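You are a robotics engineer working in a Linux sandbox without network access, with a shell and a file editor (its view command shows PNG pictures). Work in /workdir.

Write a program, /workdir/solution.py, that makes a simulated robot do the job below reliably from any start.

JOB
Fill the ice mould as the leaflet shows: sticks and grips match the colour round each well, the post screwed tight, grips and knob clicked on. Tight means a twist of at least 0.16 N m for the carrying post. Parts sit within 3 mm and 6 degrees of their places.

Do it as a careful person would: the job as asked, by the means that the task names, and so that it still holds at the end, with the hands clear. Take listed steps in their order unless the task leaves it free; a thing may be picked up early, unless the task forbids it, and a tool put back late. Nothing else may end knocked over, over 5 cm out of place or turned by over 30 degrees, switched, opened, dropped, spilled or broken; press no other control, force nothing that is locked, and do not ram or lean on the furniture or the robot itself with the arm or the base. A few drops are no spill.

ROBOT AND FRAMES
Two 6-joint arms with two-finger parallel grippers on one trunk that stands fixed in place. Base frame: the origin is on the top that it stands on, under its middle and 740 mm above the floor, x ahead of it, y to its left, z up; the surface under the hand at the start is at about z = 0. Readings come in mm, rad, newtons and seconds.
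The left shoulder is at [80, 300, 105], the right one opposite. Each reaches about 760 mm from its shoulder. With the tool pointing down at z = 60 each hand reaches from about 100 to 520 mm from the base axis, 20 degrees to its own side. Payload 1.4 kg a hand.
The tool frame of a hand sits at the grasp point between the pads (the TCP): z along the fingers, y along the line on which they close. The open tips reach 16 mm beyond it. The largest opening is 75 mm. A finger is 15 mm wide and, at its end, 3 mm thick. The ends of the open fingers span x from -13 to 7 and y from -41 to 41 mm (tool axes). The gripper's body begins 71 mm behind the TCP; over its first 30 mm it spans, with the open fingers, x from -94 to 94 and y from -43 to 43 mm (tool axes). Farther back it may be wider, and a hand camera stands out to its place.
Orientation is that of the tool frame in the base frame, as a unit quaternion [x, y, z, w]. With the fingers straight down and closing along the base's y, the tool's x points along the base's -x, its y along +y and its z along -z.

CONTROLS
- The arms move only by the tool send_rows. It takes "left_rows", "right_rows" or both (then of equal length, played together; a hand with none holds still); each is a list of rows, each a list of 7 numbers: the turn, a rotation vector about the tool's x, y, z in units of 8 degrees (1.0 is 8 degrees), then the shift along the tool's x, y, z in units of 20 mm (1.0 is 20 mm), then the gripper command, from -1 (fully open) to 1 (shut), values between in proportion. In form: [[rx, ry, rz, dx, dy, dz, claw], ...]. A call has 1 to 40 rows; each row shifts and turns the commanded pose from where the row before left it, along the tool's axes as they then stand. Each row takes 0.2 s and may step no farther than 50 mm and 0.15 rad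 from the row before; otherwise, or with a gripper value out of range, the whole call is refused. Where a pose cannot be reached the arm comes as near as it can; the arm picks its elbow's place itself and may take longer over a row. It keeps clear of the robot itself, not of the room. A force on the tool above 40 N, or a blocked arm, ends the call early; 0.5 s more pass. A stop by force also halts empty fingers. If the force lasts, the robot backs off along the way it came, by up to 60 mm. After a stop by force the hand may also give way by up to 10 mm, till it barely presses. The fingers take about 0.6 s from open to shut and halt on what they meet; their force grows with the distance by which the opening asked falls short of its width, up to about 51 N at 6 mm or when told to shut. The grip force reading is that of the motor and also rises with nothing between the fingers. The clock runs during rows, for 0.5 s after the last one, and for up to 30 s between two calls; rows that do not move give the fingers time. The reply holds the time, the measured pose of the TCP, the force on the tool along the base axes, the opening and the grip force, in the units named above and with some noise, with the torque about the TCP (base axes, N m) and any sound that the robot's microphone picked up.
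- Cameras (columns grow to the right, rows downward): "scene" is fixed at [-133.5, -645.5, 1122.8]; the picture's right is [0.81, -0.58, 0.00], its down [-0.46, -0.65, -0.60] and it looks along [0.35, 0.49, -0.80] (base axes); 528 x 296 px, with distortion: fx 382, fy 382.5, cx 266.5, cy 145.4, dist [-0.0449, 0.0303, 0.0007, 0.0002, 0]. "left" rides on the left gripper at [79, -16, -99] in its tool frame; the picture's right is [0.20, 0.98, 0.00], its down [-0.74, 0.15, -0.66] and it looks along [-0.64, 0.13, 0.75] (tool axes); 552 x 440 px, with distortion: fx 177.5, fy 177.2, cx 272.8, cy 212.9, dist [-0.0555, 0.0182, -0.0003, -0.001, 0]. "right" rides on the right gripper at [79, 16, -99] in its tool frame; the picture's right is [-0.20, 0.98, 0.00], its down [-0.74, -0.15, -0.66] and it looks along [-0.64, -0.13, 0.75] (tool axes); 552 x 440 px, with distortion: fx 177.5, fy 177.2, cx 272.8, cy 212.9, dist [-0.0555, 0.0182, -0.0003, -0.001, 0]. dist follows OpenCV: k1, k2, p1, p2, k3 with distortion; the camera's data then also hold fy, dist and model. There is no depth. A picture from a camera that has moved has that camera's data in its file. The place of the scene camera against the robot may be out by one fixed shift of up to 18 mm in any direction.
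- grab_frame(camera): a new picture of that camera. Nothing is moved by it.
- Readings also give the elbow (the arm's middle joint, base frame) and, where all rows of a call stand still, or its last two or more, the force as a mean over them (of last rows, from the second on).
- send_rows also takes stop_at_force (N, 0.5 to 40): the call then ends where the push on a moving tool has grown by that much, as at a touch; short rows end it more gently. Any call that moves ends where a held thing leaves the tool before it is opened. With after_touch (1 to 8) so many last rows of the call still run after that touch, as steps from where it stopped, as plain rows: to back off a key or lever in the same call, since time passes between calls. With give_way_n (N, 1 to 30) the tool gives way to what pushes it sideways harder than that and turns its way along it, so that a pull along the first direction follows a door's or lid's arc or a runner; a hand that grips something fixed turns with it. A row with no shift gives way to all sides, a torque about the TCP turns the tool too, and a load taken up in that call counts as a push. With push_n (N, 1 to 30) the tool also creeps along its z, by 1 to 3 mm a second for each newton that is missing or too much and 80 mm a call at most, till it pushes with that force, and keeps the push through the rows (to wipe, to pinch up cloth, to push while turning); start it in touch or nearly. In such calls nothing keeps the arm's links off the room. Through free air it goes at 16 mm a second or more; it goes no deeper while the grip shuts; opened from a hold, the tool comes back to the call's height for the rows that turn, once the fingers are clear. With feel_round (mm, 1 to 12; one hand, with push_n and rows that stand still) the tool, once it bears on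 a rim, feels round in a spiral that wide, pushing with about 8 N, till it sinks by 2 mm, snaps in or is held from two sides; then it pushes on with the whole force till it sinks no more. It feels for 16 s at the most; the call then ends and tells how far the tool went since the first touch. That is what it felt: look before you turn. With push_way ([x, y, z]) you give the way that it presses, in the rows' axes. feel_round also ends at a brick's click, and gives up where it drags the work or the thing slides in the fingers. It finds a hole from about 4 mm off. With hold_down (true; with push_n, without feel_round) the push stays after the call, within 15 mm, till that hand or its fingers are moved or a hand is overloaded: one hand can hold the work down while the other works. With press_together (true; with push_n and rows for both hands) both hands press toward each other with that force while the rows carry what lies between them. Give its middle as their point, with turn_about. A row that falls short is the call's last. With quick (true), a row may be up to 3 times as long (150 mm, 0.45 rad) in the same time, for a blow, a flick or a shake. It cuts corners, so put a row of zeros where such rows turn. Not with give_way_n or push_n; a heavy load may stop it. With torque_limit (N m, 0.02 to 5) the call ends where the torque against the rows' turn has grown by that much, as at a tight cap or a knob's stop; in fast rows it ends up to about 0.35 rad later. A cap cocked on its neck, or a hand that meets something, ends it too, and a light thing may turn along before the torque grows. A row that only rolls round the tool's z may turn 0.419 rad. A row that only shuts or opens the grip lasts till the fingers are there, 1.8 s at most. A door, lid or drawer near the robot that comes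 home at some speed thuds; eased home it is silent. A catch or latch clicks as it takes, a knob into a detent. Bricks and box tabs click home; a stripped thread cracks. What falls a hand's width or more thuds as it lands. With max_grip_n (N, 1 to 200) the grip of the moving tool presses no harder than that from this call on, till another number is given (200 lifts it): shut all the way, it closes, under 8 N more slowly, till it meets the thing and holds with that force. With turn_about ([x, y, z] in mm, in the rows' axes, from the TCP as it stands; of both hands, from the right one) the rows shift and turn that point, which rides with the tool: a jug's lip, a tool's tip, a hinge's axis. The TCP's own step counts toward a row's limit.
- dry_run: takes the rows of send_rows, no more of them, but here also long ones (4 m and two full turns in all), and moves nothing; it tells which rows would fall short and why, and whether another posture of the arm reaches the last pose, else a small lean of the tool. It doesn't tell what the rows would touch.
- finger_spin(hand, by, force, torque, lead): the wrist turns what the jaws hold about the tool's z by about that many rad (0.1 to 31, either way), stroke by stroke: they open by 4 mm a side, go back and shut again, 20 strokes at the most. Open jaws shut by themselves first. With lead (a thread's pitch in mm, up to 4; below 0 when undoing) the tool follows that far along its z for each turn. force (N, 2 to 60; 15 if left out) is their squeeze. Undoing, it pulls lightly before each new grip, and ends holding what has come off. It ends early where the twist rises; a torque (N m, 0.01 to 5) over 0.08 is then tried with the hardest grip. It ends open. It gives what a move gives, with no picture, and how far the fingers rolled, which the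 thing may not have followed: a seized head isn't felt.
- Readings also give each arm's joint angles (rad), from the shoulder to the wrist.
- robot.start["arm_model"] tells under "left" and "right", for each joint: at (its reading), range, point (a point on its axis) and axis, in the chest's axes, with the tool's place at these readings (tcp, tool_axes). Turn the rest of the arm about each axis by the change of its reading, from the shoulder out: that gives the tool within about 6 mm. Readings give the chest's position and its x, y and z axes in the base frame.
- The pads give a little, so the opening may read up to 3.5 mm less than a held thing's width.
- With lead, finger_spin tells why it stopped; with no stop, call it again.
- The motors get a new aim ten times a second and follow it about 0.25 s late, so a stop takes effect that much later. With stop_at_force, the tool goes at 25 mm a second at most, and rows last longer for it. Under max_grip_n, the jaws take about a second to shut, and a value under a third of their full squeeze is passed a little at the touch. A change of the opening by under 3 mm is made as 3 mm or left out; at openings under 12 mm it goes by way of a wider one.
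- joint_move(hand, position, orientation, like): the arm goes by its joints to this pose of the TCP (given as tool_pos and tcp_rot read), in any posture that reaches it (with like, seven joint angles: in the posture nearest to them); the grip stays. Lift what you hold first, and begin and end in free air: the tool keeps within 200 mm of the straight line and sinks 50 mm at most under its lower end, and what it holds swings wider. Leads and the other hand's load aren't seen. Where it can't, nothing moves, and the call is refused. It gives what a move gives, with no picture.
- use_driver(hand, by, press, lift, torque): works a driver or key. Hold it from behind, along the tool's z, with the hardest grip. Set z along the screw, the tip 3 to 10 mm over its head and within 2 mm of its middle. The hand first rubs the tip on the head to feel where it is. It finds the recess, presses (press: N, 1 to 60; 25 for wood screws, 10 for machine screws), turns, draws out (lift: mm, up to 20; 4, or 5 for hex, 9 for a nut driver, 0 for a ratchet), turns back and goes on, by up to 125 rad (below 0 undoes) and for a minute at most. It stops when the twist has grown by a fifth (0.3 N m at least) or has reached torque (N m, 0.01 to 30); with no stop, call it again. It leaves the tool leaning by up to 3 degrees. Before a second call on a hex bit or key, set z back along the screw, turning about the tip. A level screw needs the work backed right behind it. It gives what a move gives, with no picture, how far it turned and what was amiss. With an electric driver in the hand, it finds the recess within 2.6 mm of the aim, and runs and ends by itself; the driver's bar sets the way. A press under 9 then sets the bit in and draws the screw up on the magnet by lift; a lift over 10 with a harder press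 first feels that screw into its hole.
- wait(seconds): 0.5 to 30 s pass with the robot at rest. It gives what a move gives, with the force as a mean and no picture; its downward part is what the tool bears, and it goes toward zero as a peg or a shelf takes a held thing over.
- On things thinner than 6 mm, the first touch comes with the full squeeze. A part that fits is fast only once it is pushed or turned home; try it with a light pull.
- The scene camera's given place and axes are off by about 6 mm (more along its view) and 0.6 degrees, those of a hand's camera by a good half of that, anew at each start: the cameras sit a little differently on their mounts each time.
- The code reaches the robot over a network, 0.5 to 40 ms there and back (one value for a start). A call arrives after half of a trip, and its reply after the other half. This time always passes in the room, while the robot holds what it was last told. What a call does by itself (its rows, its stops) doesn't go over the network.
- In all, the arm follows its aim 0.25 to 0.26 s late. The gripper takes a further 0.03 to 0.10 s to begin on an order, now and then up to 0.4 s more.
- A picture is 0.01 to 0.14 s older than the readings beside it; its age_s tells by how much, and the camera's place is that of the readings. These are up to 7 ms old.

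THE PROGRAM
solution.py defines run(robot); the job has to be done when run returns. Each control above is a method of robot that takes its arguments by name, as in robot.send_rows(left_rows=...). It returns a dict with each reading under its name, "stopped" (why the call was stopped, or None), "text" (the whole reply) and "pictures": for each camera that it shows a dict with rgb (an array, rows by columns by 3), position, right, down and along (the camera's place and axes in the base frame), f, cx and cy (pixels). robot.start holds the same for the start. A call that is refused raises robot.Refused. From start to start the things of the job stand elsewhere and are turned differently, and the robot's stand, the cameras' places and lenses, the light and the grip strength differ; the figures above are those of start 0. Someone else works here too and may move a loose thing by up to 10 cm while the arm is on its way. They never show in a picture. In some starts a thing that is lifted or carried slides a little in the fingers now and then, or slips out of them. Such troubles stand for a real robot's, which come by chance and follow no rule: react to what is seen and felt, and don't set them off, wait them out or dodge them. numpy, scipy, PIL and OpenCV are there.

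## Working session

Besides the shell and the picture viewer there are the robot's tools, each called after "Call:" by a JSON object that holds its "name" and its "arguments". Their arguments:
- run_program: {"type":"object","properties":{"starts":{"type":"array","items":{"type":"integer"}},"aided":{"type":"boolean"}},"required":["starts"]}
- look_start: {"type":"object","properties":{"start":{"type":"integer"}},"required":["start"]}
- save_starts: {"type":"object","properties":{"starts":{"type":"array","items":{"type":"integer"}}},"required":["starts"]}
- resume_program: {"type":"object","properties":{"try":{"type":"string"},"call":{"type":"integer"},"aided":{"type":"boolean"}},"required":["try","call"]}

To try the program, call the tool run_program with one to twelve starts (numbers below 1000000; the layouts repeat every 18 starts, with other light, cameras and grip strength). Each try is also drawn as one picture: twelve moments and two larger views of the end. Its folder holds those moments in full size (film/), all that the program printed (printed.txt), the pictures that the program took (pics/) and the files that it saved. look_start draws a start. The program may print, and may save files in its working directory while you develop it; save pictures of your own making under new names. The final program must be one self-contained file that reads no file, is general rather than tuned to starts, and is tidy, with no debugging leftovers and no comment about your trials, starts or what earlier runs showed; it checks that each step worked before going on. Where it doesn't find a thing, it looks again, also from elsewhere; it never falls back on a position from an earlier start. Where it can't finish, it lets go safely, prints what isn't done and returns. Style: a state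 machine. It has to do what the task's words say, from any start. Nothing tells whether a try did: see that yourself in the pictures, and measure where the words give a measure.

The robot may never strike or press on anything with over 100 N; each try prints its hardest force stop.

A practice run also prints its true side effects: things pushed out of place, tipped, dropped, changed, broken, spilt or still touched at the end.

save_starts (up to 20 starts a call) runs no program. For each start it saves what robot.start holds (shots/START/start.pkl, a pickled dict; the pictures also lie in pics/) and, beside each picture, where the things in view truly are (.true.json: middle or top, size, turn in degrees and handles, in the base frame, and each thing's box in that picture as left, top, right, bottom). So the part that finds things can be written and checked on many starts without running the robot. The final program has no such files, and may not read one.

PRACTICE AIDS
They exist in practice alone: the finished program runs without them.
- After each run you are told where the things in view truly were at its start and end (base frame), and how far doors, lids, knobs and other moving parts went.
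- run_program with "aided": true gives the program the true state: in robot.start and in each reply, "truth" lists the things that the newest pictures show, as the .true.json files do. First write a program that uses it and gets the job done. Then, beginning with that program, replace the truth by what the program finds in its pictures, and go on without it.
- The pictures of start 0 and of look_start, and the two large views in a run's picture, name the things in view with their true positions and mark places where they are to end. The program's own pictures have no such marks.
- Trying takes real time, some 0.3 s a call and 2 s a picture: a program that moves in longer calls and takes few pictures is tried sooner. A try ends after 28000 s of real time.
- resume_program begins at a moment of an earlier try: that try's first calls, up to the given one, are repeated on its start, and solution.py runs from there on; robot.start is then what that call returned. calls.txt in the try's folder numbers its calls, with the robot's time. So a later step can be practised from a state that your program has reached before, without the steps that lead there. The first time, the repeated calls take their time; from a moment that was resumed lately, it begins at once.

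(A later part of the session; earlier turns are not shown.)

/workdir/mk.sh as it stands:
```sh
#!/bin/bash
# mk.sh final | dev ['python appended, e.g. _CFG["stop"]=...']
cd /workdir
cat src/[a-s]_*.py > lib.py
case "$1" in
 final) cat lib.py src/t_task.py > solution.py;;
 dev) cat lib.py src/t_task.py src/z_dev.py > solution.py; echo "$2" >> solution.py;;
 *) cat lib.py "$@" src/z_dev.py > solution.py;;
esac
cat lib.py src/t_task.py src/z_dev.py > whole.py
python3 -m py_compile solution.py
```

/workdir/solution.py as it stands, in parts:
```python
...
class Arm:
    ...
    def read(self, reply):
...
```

```bash
cd /workdir && cat src/t_task.py | head -330
```

```text
# ---------------------------------------------------------------- the job

SIGHTINGS = 8             # pictures of the block that calibrate an arm
LIGHT_GRIP = 12           # N: slips on the post before its thread can come to harm
TIGHT_TWIST = 0.25        # N m beyond the joints' friction; 0.16 are asked for
CLICK_FORCES = (20, 26, 32)
NUDGES = [np.zeros(3), np.zeros(3), *(1.5 * level(np.arange(4) * np.pi / 2))]
AIM_BEYOND = {"grip": 1.1}   # a held grip looks this much farther from the camera than it is
LIKED_LEANS = (0.38, 0.24, 0.52)   # another one after each trouble
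TOP_GRASP = 57.0          # height of the pads on a stick that stands in its tube
MOST_TROUBLES = 25


class State(Enum):
    START = auto()
    CHOOSE = auto()
    CALIBRATE = auto()
    LINK = auto()
    LOCATE = auto()
    SURVEY = auto()
    FIND_FALLEN = auto()
    PICK = auto()
    STRAIGHTEN = auto()
    CARRY = auto()
    ALIGN = auto()
    LOWER = auto()
    CLICK = auto()
    RELEASE = auto()
    CHECK = auto()
    CENTRE = auto()
    SET_DOWN = auto()
    STAND = auto()
    SCREW = auto()
    RECOVER = auto()
    FINISH = auto()


class Job:
    """The state machine: each state is a method that gives the next state."""

    def __init__(self, robot):
        self.robot, self.table, self.random = robot, Table(), np.random.default_rng(0)
        self.arms = {side: Arm(robot, side) for side in SIDE}
        self.arm, self.blocks, self.linked, self.tight = self.arms["left"], {}, False, False
        self.move, self.heading, self.frame, self.spot, self.attempts, self.regrip = NO_MOVE, 0.0, None, None, 0, False
        self.block_lost, self.lost_at, self.searches, self.views, self.leaning = False, None, 0, [], None
        self.troubles, self.overcome, self.patience, self.resets, self.unchecked, self.clicked = 0, 0, 0, 0, None, {}

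    def run(self, state=State.START):
        while state:
            try:
                state = getattr(self, state.name.lower())()
            except (Trouble, self.robot.Refused) as trouble:
                print("%s: %s" % (state.name, trouble))
                self.troubles += 1
                state = State.RECOVER if self.troubles < MOST_TROUBLES else State.FINISH

    # ---- helpers

    def travel(self, goal):
        """Moves the working arm round all obstacles to a pose or to joint positions."""
        arm = self.arm
        arm.resync()
        goal = arm.line(goal, goal)[-1] if isinstance(goal, Pose) else goal
        arm.follow(arm.paced(route(arm, goal, self.table.obstacles(arm), self.random)))

    def use(self, side):
        """Parks the working arm if the other one is to work."""
        if side != self.arm.side:
            self.travel(PARKED[self.arm.side])
            self.arm = self.arms[side]
        return self.arm

    def look_round(self, foci, spread, earlier):
        self.travel(viewpoint(self.arm, foci, spread, earlier, self.table.obstacles(self.arm), self.random))
        return self.arm.look()

    def sight_load(self, view, settle=None):
        arm = self.arm
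        self.regrip |= not fills(arm.load, arm.gap)
        arm.load = fit_load(view, arm.pose(), arm.load, self.table.solids(), settle, knocked=self.attempts > 0)

    def sight(self, load_too=True):
        """Finds the block, and the held part, in a new picture."""
        arm, table = self.arm, self.table
        view, solids = arm.look(), table.solids()
        if arm.load:
            if load_too:
                self.sight_load(view)
            solids.append(arm.load.moved(arm.pose()))
        self.frame = fit_rings(view, table.block, solids, 3.0, 0.008)
        if self.frame is None:
            self.block_lost = True
            raise Trouble("the block isn't where it was")
        table.block = Block.at(self.frame)
        return view

    def fit_seated(self, site, spread):
        """Fits the part on a site to the newest picture."""
        part = self.table.seated(site).moved(self.frame)
        others = [other for other in self.table.solids() if norm((other.foot - part.foot)[:2]) > 5]
        return Fit(self.arm.view, part, spread, others, HIDDEN.get(site.kind, -1))

    def clasp(self, part):
        """Shuts the fingers on a part, and tells whether they have got it."""
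        arm = self.arm
        arm.jaws(0)
        load = part.moved(arm.pose().inverse())
        if fills(load, arm.gap):
            load.foot[1] -= (load.foot + held_at(load) * load.axis)[1]   # the jaws centre it
            arm.load, arm.sounds = load, ""
        return arm.load is not None

    def aim(self, height):
        """The tool pose that holds the load at this height over its site."""
        foot = self.frame(in_block(self.move.site, height) + NUDGES[self.attempts % len(NUDGES)])
        return upright(self.arm.load, foot + AIM_BEYOND.get(self.move.site.kind, 0.0) * level(self.heading), self.heading)

    def load_offset(self):
        """Where the load's foot is against its site, at the height of the block's top."""
        return self.frame.inverse()(self.arm.pose()(self.arm.load.foot)) - in_block(self.move.site, 0)

    def over_spot(self):
        """Whether the load is right over the spot that it came from, or is to be stood on."""
        return norm((self.arm.pose()(self.arm.load.foot) - self.spot)[:2]) < 8

    def try_again(self, why):
        """Lifts the load for another attempt; after several it is put down and taken anew."""
        load, self.attempts = self.arm.load, self.attempts + 1
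        if not self.arm.rise(HANDLING[load.kind].entry + 14 - self.load_offset()[2]):
            return State.RELEASE
        if self.attempts % len(NUDGES) == 0:
            self.regrip = True
            raise Trouble("the %s %s" % (load, why))
        return State.ALIGN

    def lose_load(self):
        """Notes where to look for a load that has left the fingers: in its collar or on its site, if it was right over that."""
        table, site, load = self.table, self.move.site, self.arm.load
        if load.kind in COLLAR and self.over_spot():
            table.loose.append(Part(load.kind, load.colour, self.spot))
        elif not (site and self.frame and norm(self.load_offset()[:2]) < 15):
            self.lost_at = self.arm.pose().p
        elif site.kind in CLICKING:
            table.loose.append(table.seated(site).moved(self.frame).shifted(5 * UP))
        else:
            table.filled.append(site)
            self.unchecked = site
        self.arm.load = None

    def swing(self, load, foot, heading, free=True):
        """Turns the hand about the upright through a point, to a heading."""
        headings = np.linspace(self.heading, heading, int(abs(heading - self.heading) / 0.13) + 2)[1:]
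        path = [self.arm.joints(upright(load, foot, heading)) for heading in headings]
        if min(map(joint_room, path)) < 0:
            raise Trouble("the %s arm can't turn so far" % self.arm.side)
        self.arm.follow(path, free)
        self.heading = heading

    # ---- states

    def start(self):
        for side, arm in self.arms.items():
            arm.move(Pose(arm.pose().p + 40 * UP, attitude(0.0, 0.25)), Pose([340, 310 * SIDE[side], 200], attitude(0.0, 0.43)),
                     *([PARKED[side]] if arm is not self.arm else []), free=False)
        return State.CHOOSE

    def choose(self):
        table = self.table
        if self.block_lost:
            return State.LOCATE
        if self.unchecked:
            return State.CHECK
        if self.arm.load:
            return State.SET_DOWN if self.regrip or self.troubles > self.patience else State.CARRY
        for side in SIDE:
            if side not in self.blocks:
                self.use(side)
                return State.CALIBRATE
            if len(self.blocks) == 2 and not self.linked:
                return State.LINK
            if any(TRAY_SIDE[kind] == side for kind, _ in table.missing()) and (self.linked or self.searches < 2):
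                return State.SURVEY
        if POST in table.filled and not self.tight:
            return State.SCREW
        if not table.next_sites():
            return State.FINISH
        self.move = next_move(table, self.arms, LIKED_LEANS[(self.troubles - self.overcome) % len(LIKED_LEANS)])
        self.attempts, self.resets, self.regrip, self.patience = 0, 0, False, self.troubles + 3
        self.use(self.move.side)
        return State.PICK

    def calibrate(self):
        """Looks at the block from many poses, which shows how the arm and its camera truly stand."""
        arm, table, s = self.arm, self.table, SIDE[self.arm.side]
        self.travel(Pose([290, 150 * s - 50, 190], attitude(-0.8 * s, 0.35)))
        views, sightings, tour = [arm.first_view], [], []
        for _ in range(3 * SIGHTINGS):
            view = arm.look()
            views.append(view)
            frame = fit_rings(view, table.block, [], 10, 0.04, (10, 7, 4, 2.5, 2)) if sightings else None
            frame = frame or table.find_block(view)
            if frame is None:
                self.travel(viewpoint(arm, [[330, -30, 0]], 150, views[1:], table.obstacles(arm), self.random))
                continue
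            if sightings and norm(frame.p - table.block.centre) > 25:   # the block has been moved
                sightings, tour = [], []
            table.votes += ring_colours(view, frame, [])
            sightings.append((view, frame.inverse() @ view.pose))
            fingers = fit_fingers(views, arm.given_mount)
            table.block, misfits = arm.calibrate(sightings, fingers)
            while misfits.max() > 1.5:
                del sightings[misfits.argmax()]
                table.block, misfits = arm.calibrate(sightings, fingers)
            if len(sightings) == SIGHTINGS:
                self.blocks[arm.side] = table.block
                return State.CHOOSE
            tour = tour or calibration_poses(arm, table.block, [view.q for view, _ in sightings], SIGHTINGS - len(sightings),
                                             table.obstacles(arm), self.random)
            self.travel(tour.pop(0))
        raise Trouble("the block can't be found")

    def link(self):
        """Shifts the right arm's frame onto the left one's, so that both see the block in one place."""
        left, right = self.blocks["left"], self.blocks["right"]
        if norm(left.centre - right.centre) > 30:
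            self.use("left")
            self.locate()
            left = self.table.block
        self.arms["right"].base = left.frame() @ right.frame().inverse() @ self.arms["right"].base
        self.table.block, self.linked = left, True
        return State.CHOOSE

    def locate(self):
        """Finds the block after it has been moved."""
        table, views = self.table, []
        for count in range(5):
            views.append(self.look_round([table.block.centre], 70 + 20 * count, views))
            frame = table.find_block(views[-1])
            if frame is not None:
                table.block, self.block_lost = Block.at(frame), False
                return State.CHOOSE
        raise Trouble("the block can't be found")

    def survey(self):
        """Looks for the missing parts: where one was lost, else on their tray's side and then on the other side."""
        table, views = self.table, []
        side = min(TRAY_SIDE[kind] for kind, _ in table.missing())
        kinds = [kind for kind in TRAY_SIDE if TRAY_SIDE[kind] == side]
        lost = self.lost_at is not None
        if lost:
            side, foci, spread = self.arm.side, [self.lost_at], 80
        else:
            side = OTHER[side] if self.linked and self.searches % 3 == 2 else side
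            foci, spread = [table.block.centre + [-10, 260 * SIDE[side], 0]], 120
        over_tray = not lost and side == TRAY_SIDE[kinds[0]]
        self.lost_at, self.searches = None, self.searches + 1
        self.use(side)
        for count in range(5):
            views.append(self.look_round(foci, spread, views))
            table.review(views[-1], table.loose)
            if count:
                table.search(views, kinds)
                if not any(kind in kinds for kind, _ in table.missing()):
                    self.searches = 0
                    return State.CHOOSE
                found = [part.foot for part in table.loose if part.kind in kinds]
                foci, spread = (found, 60) if found and count < 3 and over_tray else (foci, 1.3 * spread)
        self.views = views
        return State.FIND_FALLEN

    def find_fallen(self):
        """Searches the survey's pictures for a missing part that lies on its side, and makes sure of it from close by."""
        table, views = self.table, []
        agreed, part = table.search_fallen(self.views)
        if agreed > 0.45:
            for _ in range(3):
                views.append(self.look_round([part.middle()], 25, views))
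            agreed, part = table.search_fallen(views)
        if agreed < 0.52:
            raise Trouble("not found: " + ", ".join(str(Part(kind, colour, UP)) for kind, colour in table.missing()))
        table.loose.append(part)
        self.searches = 0
        return State.CHOOSE

    def pick(self):
        arm, table, part, grasp = self.arm, self.table, self.move.part, self.move.grasp
        arm.opening = HANDLING[part.kind].opening
        self.travel(grasp.shifted(HOVER * UP))
        view = arm.look()
        fit = table.seek(view, part)
        gone = table.review(view, [other for other in table.loose if 0 < norm(other.foot - part.foot) < 150])
        if fit.agreed < 0.45:
            table.loose.remove(part)
            gone.append(part)
        if gone:
            self.lost_at = gone[-1].foot
            raise Trouble("the %s isn't where it was" % gone[-1])
        if fit.part.leans():
            self.leaning = fit.part
            return State.STRAIGHTEN
        if norm(fit.part.foot - part.foot) > 9:
            part.foot = fit.part.foot
            raise Trouble("the %s stands a little aside" % part)
        for _ in range(3):
            grasp, part.foot = grasp.shifted(fit.part.foot - part.foot), fit.part.foot
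            arm.move(grasp.shifted(18 * UP), grasp)
            if abs(grasp.inverse()(arm.pose()(PAD))[1]) > 4.5:
                raise Trouble("the fingers don't get round the %s" % part)
            close = table.refit(arm.look(), part, 2.0, (5, 3, 2))
            fit = close if close.agreed > 0.45 else fit
            if norm((arm.pose()(PAD) - grasp(PAD) - (fit.part.foot - part.foot)) * [0.8, 0.8, 1]) < 3.2:
                break
        table.take(part)
        if not self.clasp(fit.part):
            self.lost_at = part.foot
            raise Trouble("the fingers missed the %s" % part)
        self.spot = part.foot
        if not (arm.rise(HOVER) and fills(arm.load, arm.gap)):
            raise Trouble("the %s doesn't come up with the hand" % part)
        self.sight_load(arm.look(), SWUNG if part.kind == "stick" else SHIFTED)
        return State.CARRY

    def straighten(self):
        """Takes a part that leans in its collar lightly by its top, and sets it upright."""
        arm, part, grasp = self.arm, self.leaning, self.move.grasp
        top = grasp.shifted(part.foot + HANDLING[part.kind].grasp * part.axis - grasp(PAD))
        arm.move(top.shifted(HOVER * UP), top)
        arm.jaws(0, LIGHT_GRIP)
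        arm.move(grasp, speed=6, free=False)
```

```bash
cd /workdir && cat src/t_task.py | tail -n +331
```

```text
        arm.jaws(HANDLING[part.kind].opening)
        raise Trouble("the %s leaned in its collar, and has to be looked at anew" % part)

    def carry(self):
        arm, table, site = self.arm, self.table, self.move.site
        self.heading = site and placing_stance(table, arm, arm.load, site, None)[1]
        if self.heading is None:
            return State.SET_DOWN
        self.travel(upright(arm.load, table.block.frame()(in_block(site, HANDLING[site.kind].entry + 20)), self.heading))
        return State.ALIGN

    def align(self):
        """Brings the load's foot just over its site, by eye."""
        arm = self.arm
        for count in range(7):
            before = arm.load
            self.sight()
            if norm(arm.load.foot - before.foot) > 4:
                raise Trouble("the %s has slid in the fingers" % arm.load)
            goal = self.aim(HANDLING[arm.load.kind].entry + 6)
            if count and norm((arm.pose()(arm.load.foot) - goal(arm.load.foot))[:2]) < 1.2 + 0.09 * count ** 2:
                return State.LOWER
            arm.arrive(goal, arm.load.foot)
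        raise Trouble("the %s can't be brought over its place" % arm.load)

    def lower(self):
        """Lowers the load gently past the rim that it has to clear, and on; where it catches it is rocked."""
        arm, kind = self.arm, self.arm.load.kind
        for step, (height, limit) in enumerate(HANDLING[kind].steps):
            pose = self.aim(height)
            arm.move(pose, speed=5 + 4 * step, finish=4, free=False)
            for way in (np.pi / 2, 0.0, None):
                if step == 0:
                    self.sight(load_too=kind not in HIDDEN)
                offset = self.load_offset()
                if offset[2] < limit and norm(offset[:2]) < 7:
                    break
                if way is None or norm(offset[:2]) > 7:
                    return self.try_again("doesn't go into place")
                arm.rock(pose, pose(arm.load.foot) + (offset[2] - height) * UP, self.heading + way)
        return State.CLICK if kind in CLICKING else State.RELEASE

    def click(self):
        """Pushes the load home, harder and harder till it is heard to snap."""
        arm, q, pushed = self.arm, self.arm.at(), 0
        with suppress(Trouble):   # a hard push may count as a blocked arm
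            for force in CLICK_FORCES:
                arm.press(q, np.linspace(pushed, force, int((force - pushed) / 6) + 2)[1:])
                pushed = force
                if arm.heard_click() or norm(arm.force) > 31:
                    break
        arm.press(q, [pushed / 2, 0])
        if arm.heard_click() or self.attempts > 3:
            return State.RELEASE
        if not pushed:
            raise Trouble("the %s arm can't push from this pose" % arm.side)
        return self.try_again("doesn't click")

    def release(self):
        arm, opening = self.arm, HANDLING[self.move.site.kind].opening
        arm.load, self.unchecked = None, self.move.site
        self.table.filled.append(self.move.site)
        self.clicked[self.move.site] = arm.heard_click()
        arm.jaws(opening)
        if arm.gap < opening - 5:   # the fingers are caught in what is underneath and would take it along
            arm.jaws(0)
            arm.rise(12)
            arm.jaws(opening)
        arm.rise(HOVER + 5)
        return State.CHECK

    def check(self):
        """Makes sure by eye that the last part is in its place, from elsewhere if it doesn't show."""
        table, site, views, scores = self.table, self.unchecked, [], []
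        while True:
            views.append(self.sight())
            fit = self.fit_seated(site, standing(1.5, 3.0))
            scores += [fit.agreed] if fit.shown > 0.3 else []
            if max(scores, default=0) > 0.55 or len(views) == 3:
                break
            self.travel(viewpoint(self.arm, [fit.part.foot], 50, views, table.obstacles(self.arm), self.random))
        self.unchecked = None
        if scores and np.mean(scores) < 0.42:
            table.filled.remove(site)
            self.lost_at = fit.part.foot
            raise Trouble("the %s isn't in its place" % fit.part)
        self.overcome = self.troubles
        return State.CENTRE if site.kind == "stick" else State.CHOOSE

    def centre(self):
        """A stick has play in its tube: one that stands too far to one side is taken by its top and set in again."""
        arm, table, site, axis = self.arm, self.table, self.move.site, self.move.grasp.R[2]
        fit = self.fit_seated(site, standing(2.0, 0.05))
        stick = fit.part.moved(self.frame.inverse())
        if fit.agreed < 0.55 or norm(stick.foot - table.seated(site).foot) < 1.4 + 0.15 * self.resets:
            return State.CHOOSE
        load = Part(stick.kind, stick.colour, PAD - TOP_GRASP * axis, axis)
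        _, self.heading = best_stance(arm, load, fit.part.foot, HOVER + 20, table.obstacles(arm, site=site))
        if self.heading is None:
            return State.CHOOSE
        arm.opening, self.unchecked, self.attempts, self.resets = HANDLING["stick"].opening, site, 0, self.resets + 1
        self.travel(upright(load, fit.part.foot + HOVER * UP, self.heading))
        self.sight()
        grasp = upright(load, self.frame(stick.foot), self.heading)
        arm.move(grasp.shifted(18 * UP))
        for _ in range(4):
            arm.arrive(grasp, PAD)
            if norm(arm.pose()(PAD) - grasp(PAD)) < 2.8:
                break
        else:
            raise Trouble("the fingers don't get round the %s" % stick)
        if not self.clasp(stick.moved(self.frame)):
            raise Trouble("the fingers missed the %s" % stick)
        table.filled.remove(site)
        self.unchecked = None
        if not arm.rise(HOVER + 20):
            return State.RELEASE
        self.sight_load(arm.look(), ASKEW)
        return State.ALIGN

    def set_down(self):
        """Brings the load over a free spot, to be taken again from there."""
        arm, table, load, laid = self.arm, self.table, self.arm.load, self.move.laid
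        if laid:
            self.travel(toppled(load, laid).shifted(30 * UP))
            self.spot = laid.foot
            arm.move(toppled(load, laid).shifted(10 * UP), speed=12)
            return State.STAND
        spots = [self.move.spot] if self.move.site is None else table.free_spots() or [self.spot]
        (_, heading), self.spot = max(((placing_stance(table, arm, load, None, spot), spot) for spot in spots),
                                      key=lambda choice: choice[0][0])
        if heading is None:
            raise Trouble("there is no place to put the %s down" % load)
        self.travel(upright(load, self.spot + 30 * UP, heading))
        self.sight_load(arm.look())
        arm.move(upright(arm.load, self.spot + 10 * UP, heading), speed=12)
        return State.STAND

    def stand(self):
        """Lowers the load till it is felt to stand, and lets go of it."""
        arm, load, start = self.arm, self.arm.load, self.arm.pose()
        with suppress(Trouble):   # a load that is barely held may leave the fingers as it lands
            for depth in np.arange(5, (start(load.foot) - self.spot)[2] + 20, 5):
                arm.move(start.shifted(-depth * UP), speed=6, finish=5, free=False)
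                if arm.pose().p[2] - start.p[2] + depth > 7:
                    break
        part = load.moved(arm.pose())
        foot = self.spot if self.over_spot() else [*part.foot[:2], self.spot[2]]
        self.table.loose.append(Part(part.kind, part.colour, foot, part.axis if part.lies() else UP))
        arm.load = None
        arm.jaws(HANDLING[load.kind].opening)
        arm.rise(HOVER + 5)
        return State.CHOOSE

    def screw(self):
        """Runs the post down stroke by stroke with a grip that slips when it is home, then tightens it."""
        table, opening = self.table, HANDLING["post"].opening
        post = Part("post", None, table.block.centre + 2 * UP)
        sweeps = {side: widest_sweep(arm, post, table.obstacles(arm, site=POST)) for side, arm in self.arms.items()}
        side = max(sweeps, key=lambda side: sweeps[side][0] * (1.15 if side == self.arm.side else 1))
        sweep, load, headings = sweeps[side]
        if not sweep:
            raise Trouble("no arm can turn the post")
        arm, middle = self.use(side), np.mean(headings)
        arm.opening, self.heading = opening, middle
        self.travel(upright(load, post.foot + (HOVER + 5) * UP, middle))
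        self.sight()
        foot = self.frame(2 * UP)
        arm.move(upright(load, foot + 30 * UP, middle), upright(load, foot, middle))
        self.swing(load, foot, middle - 0.2)
        friction, turned = arm.torque[2], 0.0
        while not self.tight:
            if turned > 50:
                raise Trouble("the post doesn't get tight")
            arm.resync()
            self.swing(load, foot, headings[0])
            arm.jaws(0, LIGHT_GRIP)
            if abs(arm.gap - post.width(HANDLING["post"].grasp)) > 6:
                self.unchecked = POST
                raise Trouble("the fingers missed the post")
            self.swing(load, foot - 4 * UP, headings[-1], free=False)
            turned, home = turned + sweep, arm.torque[2] - friction > 0.1
            arm.jaws(opening)
            if home or turned > 32:
                self.tight = self.tighten(load, foot, middle)
        self.swing(load, foot, middle)
        arm.rise(HOVER + 5)
        return State.CHOOSE

    def tighten(self, load, foot, middle):
        """Turns the post on in small steps with the full grip; tells whether the twist has come up."""
        arm = self.arm
        self.swing(load, foot, middle + 0.35)
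        self.swing(load, foot, middle + 0.2)
        friction, twist = arm.torque[2], 0.0
        arm.jaws(0)
        while twist < TIGHT_TWIST and self.heading > middle - 0.25:
            self.swing(load, foot - 5 * UP, self.heading - 0.03, free=False)
            twist = arm.torque[2] - friction
        arm.jaws(HANDLING["post"].opening)
        return twist >= TIGHT_TWIST

    def recover(self):
        """Gets the hand free and up after any trouble."""
        arm = self.arm
        arm.mishaps.append(arm.pose())
        if arm.load and not arm.holds():
            self.lose_load()
        if not arm.load:
            if arm.opening == 0 and arm.gap > 2:
                arm.jaws(min(arm.gap + 8, FULL_GAP))
            arm.rise(45)
            arm.jaws(max(arm.opening, 40))
            return State.CHOOSE
        over_spot = self.over_spot()
        if over_spot and not fills(arm.load, arm.gap):   # it has slipped on the way up, and is too weakly held to be carried
            return State.STAND
        if not (arm.rise(20) and arm.rise(25)):
            return State.STAND if over_spot or self.move.site is None else State.RELEASE
        self.sight_load(arm.look())
        return State.CHOOSE

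    def finish(self):
        """Lets go of everything, takes the hands away, and tells what isn't done."""
        for step in (self.let_go, lambda: self.travel(PARKED[self.arm.side])):
            try:
                step()
            except (Trouble, self.robot.Refused) as trouble:
                print("FINISH: %s" % trouble)
        undone = ["the %s isn't on" % self.table.seated(site) for site in SITES if site not in self.table.filled]
        undone += ["the %s wasn't heard to click" % self.table.seated(site) for site in self.table.filled
                   if site.kind in CLICKING and not self.clicked[site]]
        undone += [] if self.tight else ["the post isn't tight"]
        print("Not done: " + "; ".join(undone) if undone else "The mould is filled.")

    def let_go(self):
        if self.recover() is State.CHOOSE and self.arm.load:
            self.set_down()
        if self.arm.load:
            self.stand()


def run(robot):
    Job(robot).run()
```

```bash
cd /workdir && cat src/g_table.py
```

```text
# ---------------------------------------------------------------- what is where

Site = namedtuple("Site", "kind well")   # the well is None for the block's middle
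POST = Site("post", None)
SITES = [POST, *(Site(kind, k) for kind in ("tube", "stick", "grip") for k in range(6)), Site("knob", None)]
TRAY_SIDE = {"post": "right", "tube": "left", "stick": "left", "grip": "right", "knob": "right"}
PARKED = {side: Pose([210, 470 * s, 220], attitude(0.85 * s, 0.3)) for side, s in SIDE.items()}


def in_block(site, height):
    """A point on a site's axis, in the block's frame."""
    return height * UP + (0 if site.well is None else WELL_CIRCLE * level(site.well * np.pi / 3))


class Table:
    """What is known of the things on the table."""

    def __init__(self):
        self.block, self.votes, self.begun = None, np.zeros((6, 3)), False
        self.loose, self.vacated, self.seen, self.filled = [], [], [], []

    def colour(self, site):
        return COLOURS[self.votes[site.well].argmax()] if site.kind in ("stick", "grip") else None

    def seated(self, site):
        """The part that belongs on a site, in the block's frame."""
        return Part(site.kind, self.colour(site), in_block(site, HANDLING[site.kind].seat))

    def solids(self, without=None):
        return [*(part for part in self.loose if part is not without),
                *(self.seated(site).moved(self.block.frame()) for site in self.filled)]

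    def perched(self, site):
        """The loose parts that stand right on a site."""
        return [part for part in self.loose if norm((part.foot - self.block.frame()(in_block(site, 0)))[:2]) < 10]

    def next_sites(self):
        """The empty sites of the first step that isn't finished."""
        empty = [site for site in SITES if site not in self.filled]
        return [site for site in empty if site.kind == empty[0].kind]

    def missing(self, load=None):
        """How many parts of each kind and colour are needed but not found."""
        needed = Counter((site.kind, self.colour(site)) for site in SITES if site not in self.filled)
        return needed - Counter((part.kind, part.colour) for part in [*self.loose, load] if part)

    def bounds(self):
        """Two corners of the area that the block and the parts take up."""
        spread = np.array([self.block.centre + BLOCK_RADIUS * level(heading) for heading in (0.0, np.pi / 2, -np.pi / 2)]
                          + [foot + [15, 0, 0] for foot in self.seen])
        return spread.min(0), spread.max(0)

    def obstacles(self, arm, without=None, site=None):
        """All that an arm has to keep clear of; with a site, apart from what lies right under the fingers there."""
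        other = -SIDE[arm.side]
        unseen = max([TRAY_TOP + SHAPES[kind][-1][2] for kind, _ in self.missing(arm.load)], default=0)
        cylinders = [[*arm.foot[:2], 60, 115], [*arm.foot[:2], 38, 180], [60, 300 * other, 70, 500], [210, 470 * other, 140, 500],
                     [0, 0, 60, 600], wall(np.zeros(2), np.pi, 600)]   # the robot itself and its camera's pole
        if self.block is None:
            return Obstacles([*cylinders, wall(np.zeros(2), 0.0, unseen)])
        centre, (low, high) = self.block.centre, self.bounds()
        cylinders += [wall(high + 25, 0.0, 60), wall(high + 60, 0.0, 600)]
        cylinders += [wall(high + 70, np.pi / 2, 100), wall(low - 70, -np.pi / 2, 100)]
        cylinders += [wall(centre + 125 * level(heading), heading, unseen) for heading in np.pi / 2 * np.arange(1, 4)]
        top = BLOCK_TOP + (unseen if self.begun else 0) - (12 if site else 0)
        cylinders += [[*centre[:2], BLOCK_RADIUS + 1, top], [*centre[:2], 5, BLOCK_TOP + 15]]
        for part in self.solids(without):
            if not site or norm((part.foot - self.block.frame()(in_block(site, 0)))[:2]) > 5:
                cylinders += part.cylinders()
        return Obstacles(cylinders)

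    def find_block(self, view):
        """The block's frame from a search of the whole picture, with the wells numbered as before; or None."""
        seated = [self.seated(site) for site in self.filled]
        frame = find_block(view, seated, self.block.turn if self.block else 0.0)
        if frame is None:
            return None
        votes = ring_colours(view, frame, [part.moved(frame) for part in seated])
        steps = max((0, 1, -1), key=lambda k: (np.roll(votes, -k, 0) * self.votes).sum())
        return frame @ Pose(np.zeros(3), rot_z(steps * np.pi / 3))

    def refit(self, view, part, aside=4.0, reaches=(7, 5, 3, 2), start=0.0):
        sunk = -1 if part.lies() else COLLAR.get(part.kind, -1)
        return Fit(view, part.shifted(start), standing(aside, 1.0), self.solids(part), sunk, reaches)

    def seek(self, view, part):
        """The part's fit at its known place, or else a far better one: close by, or leaning in its collar."""
        fit = self.refit(view, part)
        if fit.agreed > 0.6 or fit.shown < 0.4:
            return fit
        starts = np.vstack([10 * k * level(np.arange(6 * k) * np.pi / (3 * k)) for k in (1, 2)])
        others = [self.refit(view, part, start=start) for start in starts]
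        if part.kind in COLLAR and not part.lies():
            others += leaning_fits(view, part, self.solids(part))
        others = [other for other in others if other.shown > 0.5 and other.agreed > max(0.68, fit.agreed + 0.2)]
        return max([fit, *others], key=lambda fit: fit.agreed)

    def review(self, view, parts):
        """Corrects the places of parts that the picture shows well; forgets those that are gone, and gives them."""
        gone = []
        for part in (part for part in parts if steep(view, part.foot)):
            fit = self.seek(view, part)
            if fit.shown > 0.7 and fit.agreed < 0.3:
                gone.append(part)
            elif fit.shown > 0.7 and fit.agreed > 0.68 and norm(fit.part.foot - part.foot) > 6:
                part.foot = fit.part.foot
        self.loose = [part for part in self.loose if part not in gone]
        return gone

    def places(self, step):
        """A grid over the table, and over the bare block once a part may have got there."""
        x, y = np.meshgrid(np.arange(70, 600, step), np.arange(-640, 560, step), indexing="ij")
        places = np.stack([x, y, np.full_like(x, TRAY_TOP)], -1).reshape(-1, 3)
        on_block = norm((places - self.block.centre)[:, :2]) < BLOCK_RADIUS + 5
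        places[on_block, 2] = BLOCK_TOP
        return places if self.begun and not self.filled else places[~on_block]

    def search(self, views, kinds):
        for (kind, colour), count in sorted(self.missing().items(), key=lambda item: item[0][1] is None):
            if kind in kinds:
                found = search_parts(views, kind, colour, count, self.solids(), self.places(3.0))
                self.loose += found
                self.seen += [part.foot for part in found]

    def search_fallen(self, views):
        places, (low, high) = self.places(4.0), self.bounds()
        places = places[(places[:, 0] < high[0] + 25) & (places[:, 1] > low[1] - 70) & (places[:, 1] < high[1] + 70)]
        return max((search_fallen(views, kind, colour, self.solids(), places) for kind, colour in self.missing()),
                   key=lambda found: found[0])

    def take(self, part):
        self.loose.remove(part)
        self.begun = True
        if part.kind not in COLLAR and not part.lies() and part.foot[2] < BLOCK_TOP:
            self.vacated.append(part.foot)

    def free_spots(self):
        """Flat places: on the trays where something has stood, or on the block while that is bare."""
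        if not self.filled:
            return list(self.block.frame()(25 * level(np.pi / 6 + np.arange(6) * np.pi / 3)))
        return [spot for spot in self.vacated if all(norm((spot - part.foot)[:2]) > part.radius + 28 for part in self.loose)]


# ---------------------------------------------------------------- choosing the next move

# A part is taken by an arm with the tool at a pose, and brought to a site, stood on a spot, or laid down as shown.
Move = namedtuple("Move", "merit side part grasp site spot laid", defaults=(None,) * 6)
NO_MOVE = Move(-np.inf)
GOOD_MOVE, FAIR_MOVE = 11.0, 0.0
LEANS = np.arange(-0.32, 0.85, 0.07)


def placing_stance(table, arm, load, site, spot, part=None):
    """The best stance for bringing a load to a site or spot; the part is that load while it still stands on the table."""
    obstacles = table.obstacles(arm, without=part, site=site)
    if site is None:
        return best_stance(arm, load, spot, HOVER, obstacles)
    handling, clicking = HANDLING[site.kind], site.kind in CLICKING
    lowest = handling.seat - 2 if clicking else handling.steps[-1][0]
    return best_stance(arm, load, table.block.frame()(in_block(site, lowest)), max(handling.entry + 20 - lowest, HOVER),
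                       obstacles, clicking)


def best_move(table, arm, parts, site, spot, liked_lean):
    """The best way for one arm to bring one of the parts to a site or spot; nearer parts are tried first."""
    best, placing = NO_MOVE, {}
    for part in sorted(parts, key=lambda part: norm(part.foot - arm.foot)):
        obstacles = table.obstacles(arm, without=part)
        for lean in sorted(LEANS, key=lambda lean: abs(lean - liked_lean)):
            load, cost = held(part, lean), 8 * abs(lean - liked_lean)
            if best.merit > BEST_STANCE - 2 - cost:
                break
            if lean not in placing:
                placing[lean] = placing_stance(table, arm, load, site, spot, part)[0]
            if placing[lean] - cost > best.merit:
                merit, heading = best_stance(arm, load, part.foot, HOVER, obstacles)
                if min(merit, placing[lean]) - cost > best.merit:
                    best = Move(min(merit, placing[lean]) - cost, arm.side, part, upright(load, part.foot, heading), site, spot)
        if best.merit >= min(GOOD_MOVE, max(placing.values()) - 3):
            break
    return best


def lying_stances(table, arms, part, lying, most_lean):
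    """The ways of having a part in the hand as it lies or would lie: each as its merit, the arm and the load."""
    for arm in arms.values():
        obstacles = table.obstacles(arm, without=part)
        for share, lean, way in product((1.0, 0.72, 0.55), np.arange(0.7, most_lean, 0.1), (1, -1)):
            load = held(part, way * lean, share)
            merit = stance_merit(arm, toppled(load, lying).shifted(7 * UP), HANDLING[part.kind].opening, HOVER, obstacles)
            if merit > -np.inf:
                yield merit, arm, load


def righting_move(table, arms, part, lying):
    """The best way to take a part, lying so, with such a lean that a turn of the hand stands it on a free spot."""
    best = NO_MOVE
    for (merit, arm, load), spot in product(lying_stances(table, arms, part, lying, 1.55), table.free_spots()):
        if merit > best.merit:
            merit = min(merit, placing_stance(table, arm, load, None, spot, part)[0])
            best = Move(merit, arm.side, part, toppled(load, lying), None, spot) if merit > best.merit else best
    return best


def fallen_move(table, arms, part):
    """Stands a lying part up; or first lays it on a free spot so that this can be done."""
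    best, takings = righting_move(table, arms, part, part), list(lying_stances(table, arms, part, part, 2.45))
    obstacles = {side: table.obstacles(arm, without=part) for side, arm in arms.items()}
    for spot, heading in product(table.free_spots(), np.arange(12) * np.pi / 6):
        laid = part.laid(spot, heading)
        if best.merit > FAIR_MOVE or obstacles["left"].clearance(laid.surface() + 10 * UP) < 7:
            continue
        move = NO_MOVE
        for merit, arm, load in takings:
            pose, opening = toppled(load, laid).shifted(7 * UP), HANDLING[part.kind].opening
            merit = min(merit, stance_merit(arm, pose, opening, HOVER, obstacles[arm.side], to_beat=move.merit))
            move = Move(merit, arm.side, part, toppled(load, part), laid=laid) if merit > move.merit else move
        if move.merit > best.merit and righting_move(table, arms, part, laid).merit > FAIR_MOVE + 2:
            best = move
    if best.side is None:
        raise Trouble("no arm can stand the fallen %s up" % part)
    return best


def next_move(table, arms, liked_lean):
    """Fills the farthest empty site first; where no arm reaches both part and site, one hands it on to the other."""
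    sites = table.next_sites()
    near = arms[TRAY_SIDE[sites[0].kind]]
    far = arms[OTHER[near.side]]
    site = max(sites, key=lambda site: (len(table.perched(site)), norm(table.block.frame()(in_block(site, 0)) - near.foot)))
    parts = table.perched(site) or [part for part in table.loose if (part.kind, part.colour) == (site.kind, table.colour(site))]
    if all(part.lies() for part in parts):
        return fallen_move(table, arms, parts[0])
    parts = [part for part in parts if not part.lies()]
    best = best_move(table, near, parts, site, None, liked_lean)
    if best.merit < GOOD_MOVE - 4:
        best = max(best, best_move(table, far, parts, site, None, liked_lean), key=lambda move: move.merit)
    if best.merit >= FAIR_MOVE:
        return best
    for giver, taker in ((near, near), (near, far), (far, near)):
        for spot in sorted(table.free_spots(), key=lambda spot: max(norm(spot - giver.foot), norm(spot - taker.foot)))[:3]:
            if best_move(table, taker, [Part(site.kind, table.colour(site), spot)], site, None, liked_lean).merit > FAIR_MOVE + 2:
                relay = best_move(table, giver, parts, None, spot, liked_lean)
                if relay.merit > FAIR_MOVE:
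                    return relay
    if best.side is None:
        raise Trouble("no arm can bring the %s to its place" % table.seated(site))
    return best
```

```bash
cd /workdir && rm -f tubes.pkl && ./mk.sh final && wc solution.py && awk 'length>130{print FILENAME": "FNR": "length}' solution.py; grep -n -i -E "debug|trial|start [0-9]|todo|open\(|pickle|truth|imwrite|np\.save" solution.py; python3 - <<'E'
import ast,re,collections
s=open('solution.py').read();t=ast.parse(s)
names=collections.Counter(re.findall(r'[A-Za-z_][A-Za-z_0-9]*',s))
defs=[]
for n in ast.walk(t):
    if isinstance(n,(ast.FunctionDef,ast.ClassDef)): defs.append(n.name)
    if isinstance(n,ast.Name) and isinstance(n.ctx,ast.Store): defs.append(n.id)
    if isinstance(n,ast.Attribute) and isinstance(n.ctx,ast.Store): defs.append(n.attr)
    if isinstance(n,(ast.Import,ast.ImportFrom)): defs+= [(a.asname or a.name).split('.')[0] for a in n.names]
    if isinstance(n,ast.arg): defs.append(n.arg)
print(sorted({d for d in defs if names[d]<2}))
E
head -40 solution.py; grep -c "print(" solution.py
```

```text
  2087  13116 104737 solution.py
['__call__', '__matmul__', '__str__', 'align', 'carry', 'check', 'choose', 'find_fallen', 'pick', 'release', 'screw', 'straighten']
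"""Fills the ice mould in the leaflet's order: post, tubes, sticks, grips, knob."""
import re
from collections import Counter, namedtuple
from contextlib import suppress
from enum import Enum, auto
from functools import lru_cache
from itertools import product

import cv2
import numpy as np
from scipy.optimize import least_squares
from scipy.sparse.csgraph import dijkstra
from scipy.spatial.transform import Rotation

# ---------------------------------------------------------------- geometry (mm, rad)

UP = np.array([0.0, 0.0, 1.0])
FINGERS_DOWN = np.diag([-1.0, 1.0, -1.0])
SIDE = {"left": 1, "right": -1}
OTHER = {"left": "right", "right": "left"}

UPPER_ARM, FOREARM, FOREARM_RISE, WRIST_DROP = 264.0, np.hypot(245, 60), np.arctan2(60, 245), 74.0
WRIST_TO_TCP = np.array([44.0, 0.0, 166.3])
JOINT_MIN = np.array([-2.583, -1.536, 0.33, -1.536, 0.035, -2.059])
JOINT_MAX = np.array([3.019, 2.059, 3.054, 1.536, 3.107, 2.059])


def rot_x(a):
    c, s = np.cos(a), np.sin(a)
    return np.array([[1, 0, 0], [0, c, -s], [0, s, c]])


def rot_y(a):
    c, s = np.cos(a), np.sin(a)
    return np.array([[c, 0, s], [0, 1, 0], [-s, 0, c]])


def rot_z(a):
    c, s = np.cos(a), np.sin(a)
    return np.array([[c, -s, 0], [s, c, 0], [0, 0, 1]])
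3
```

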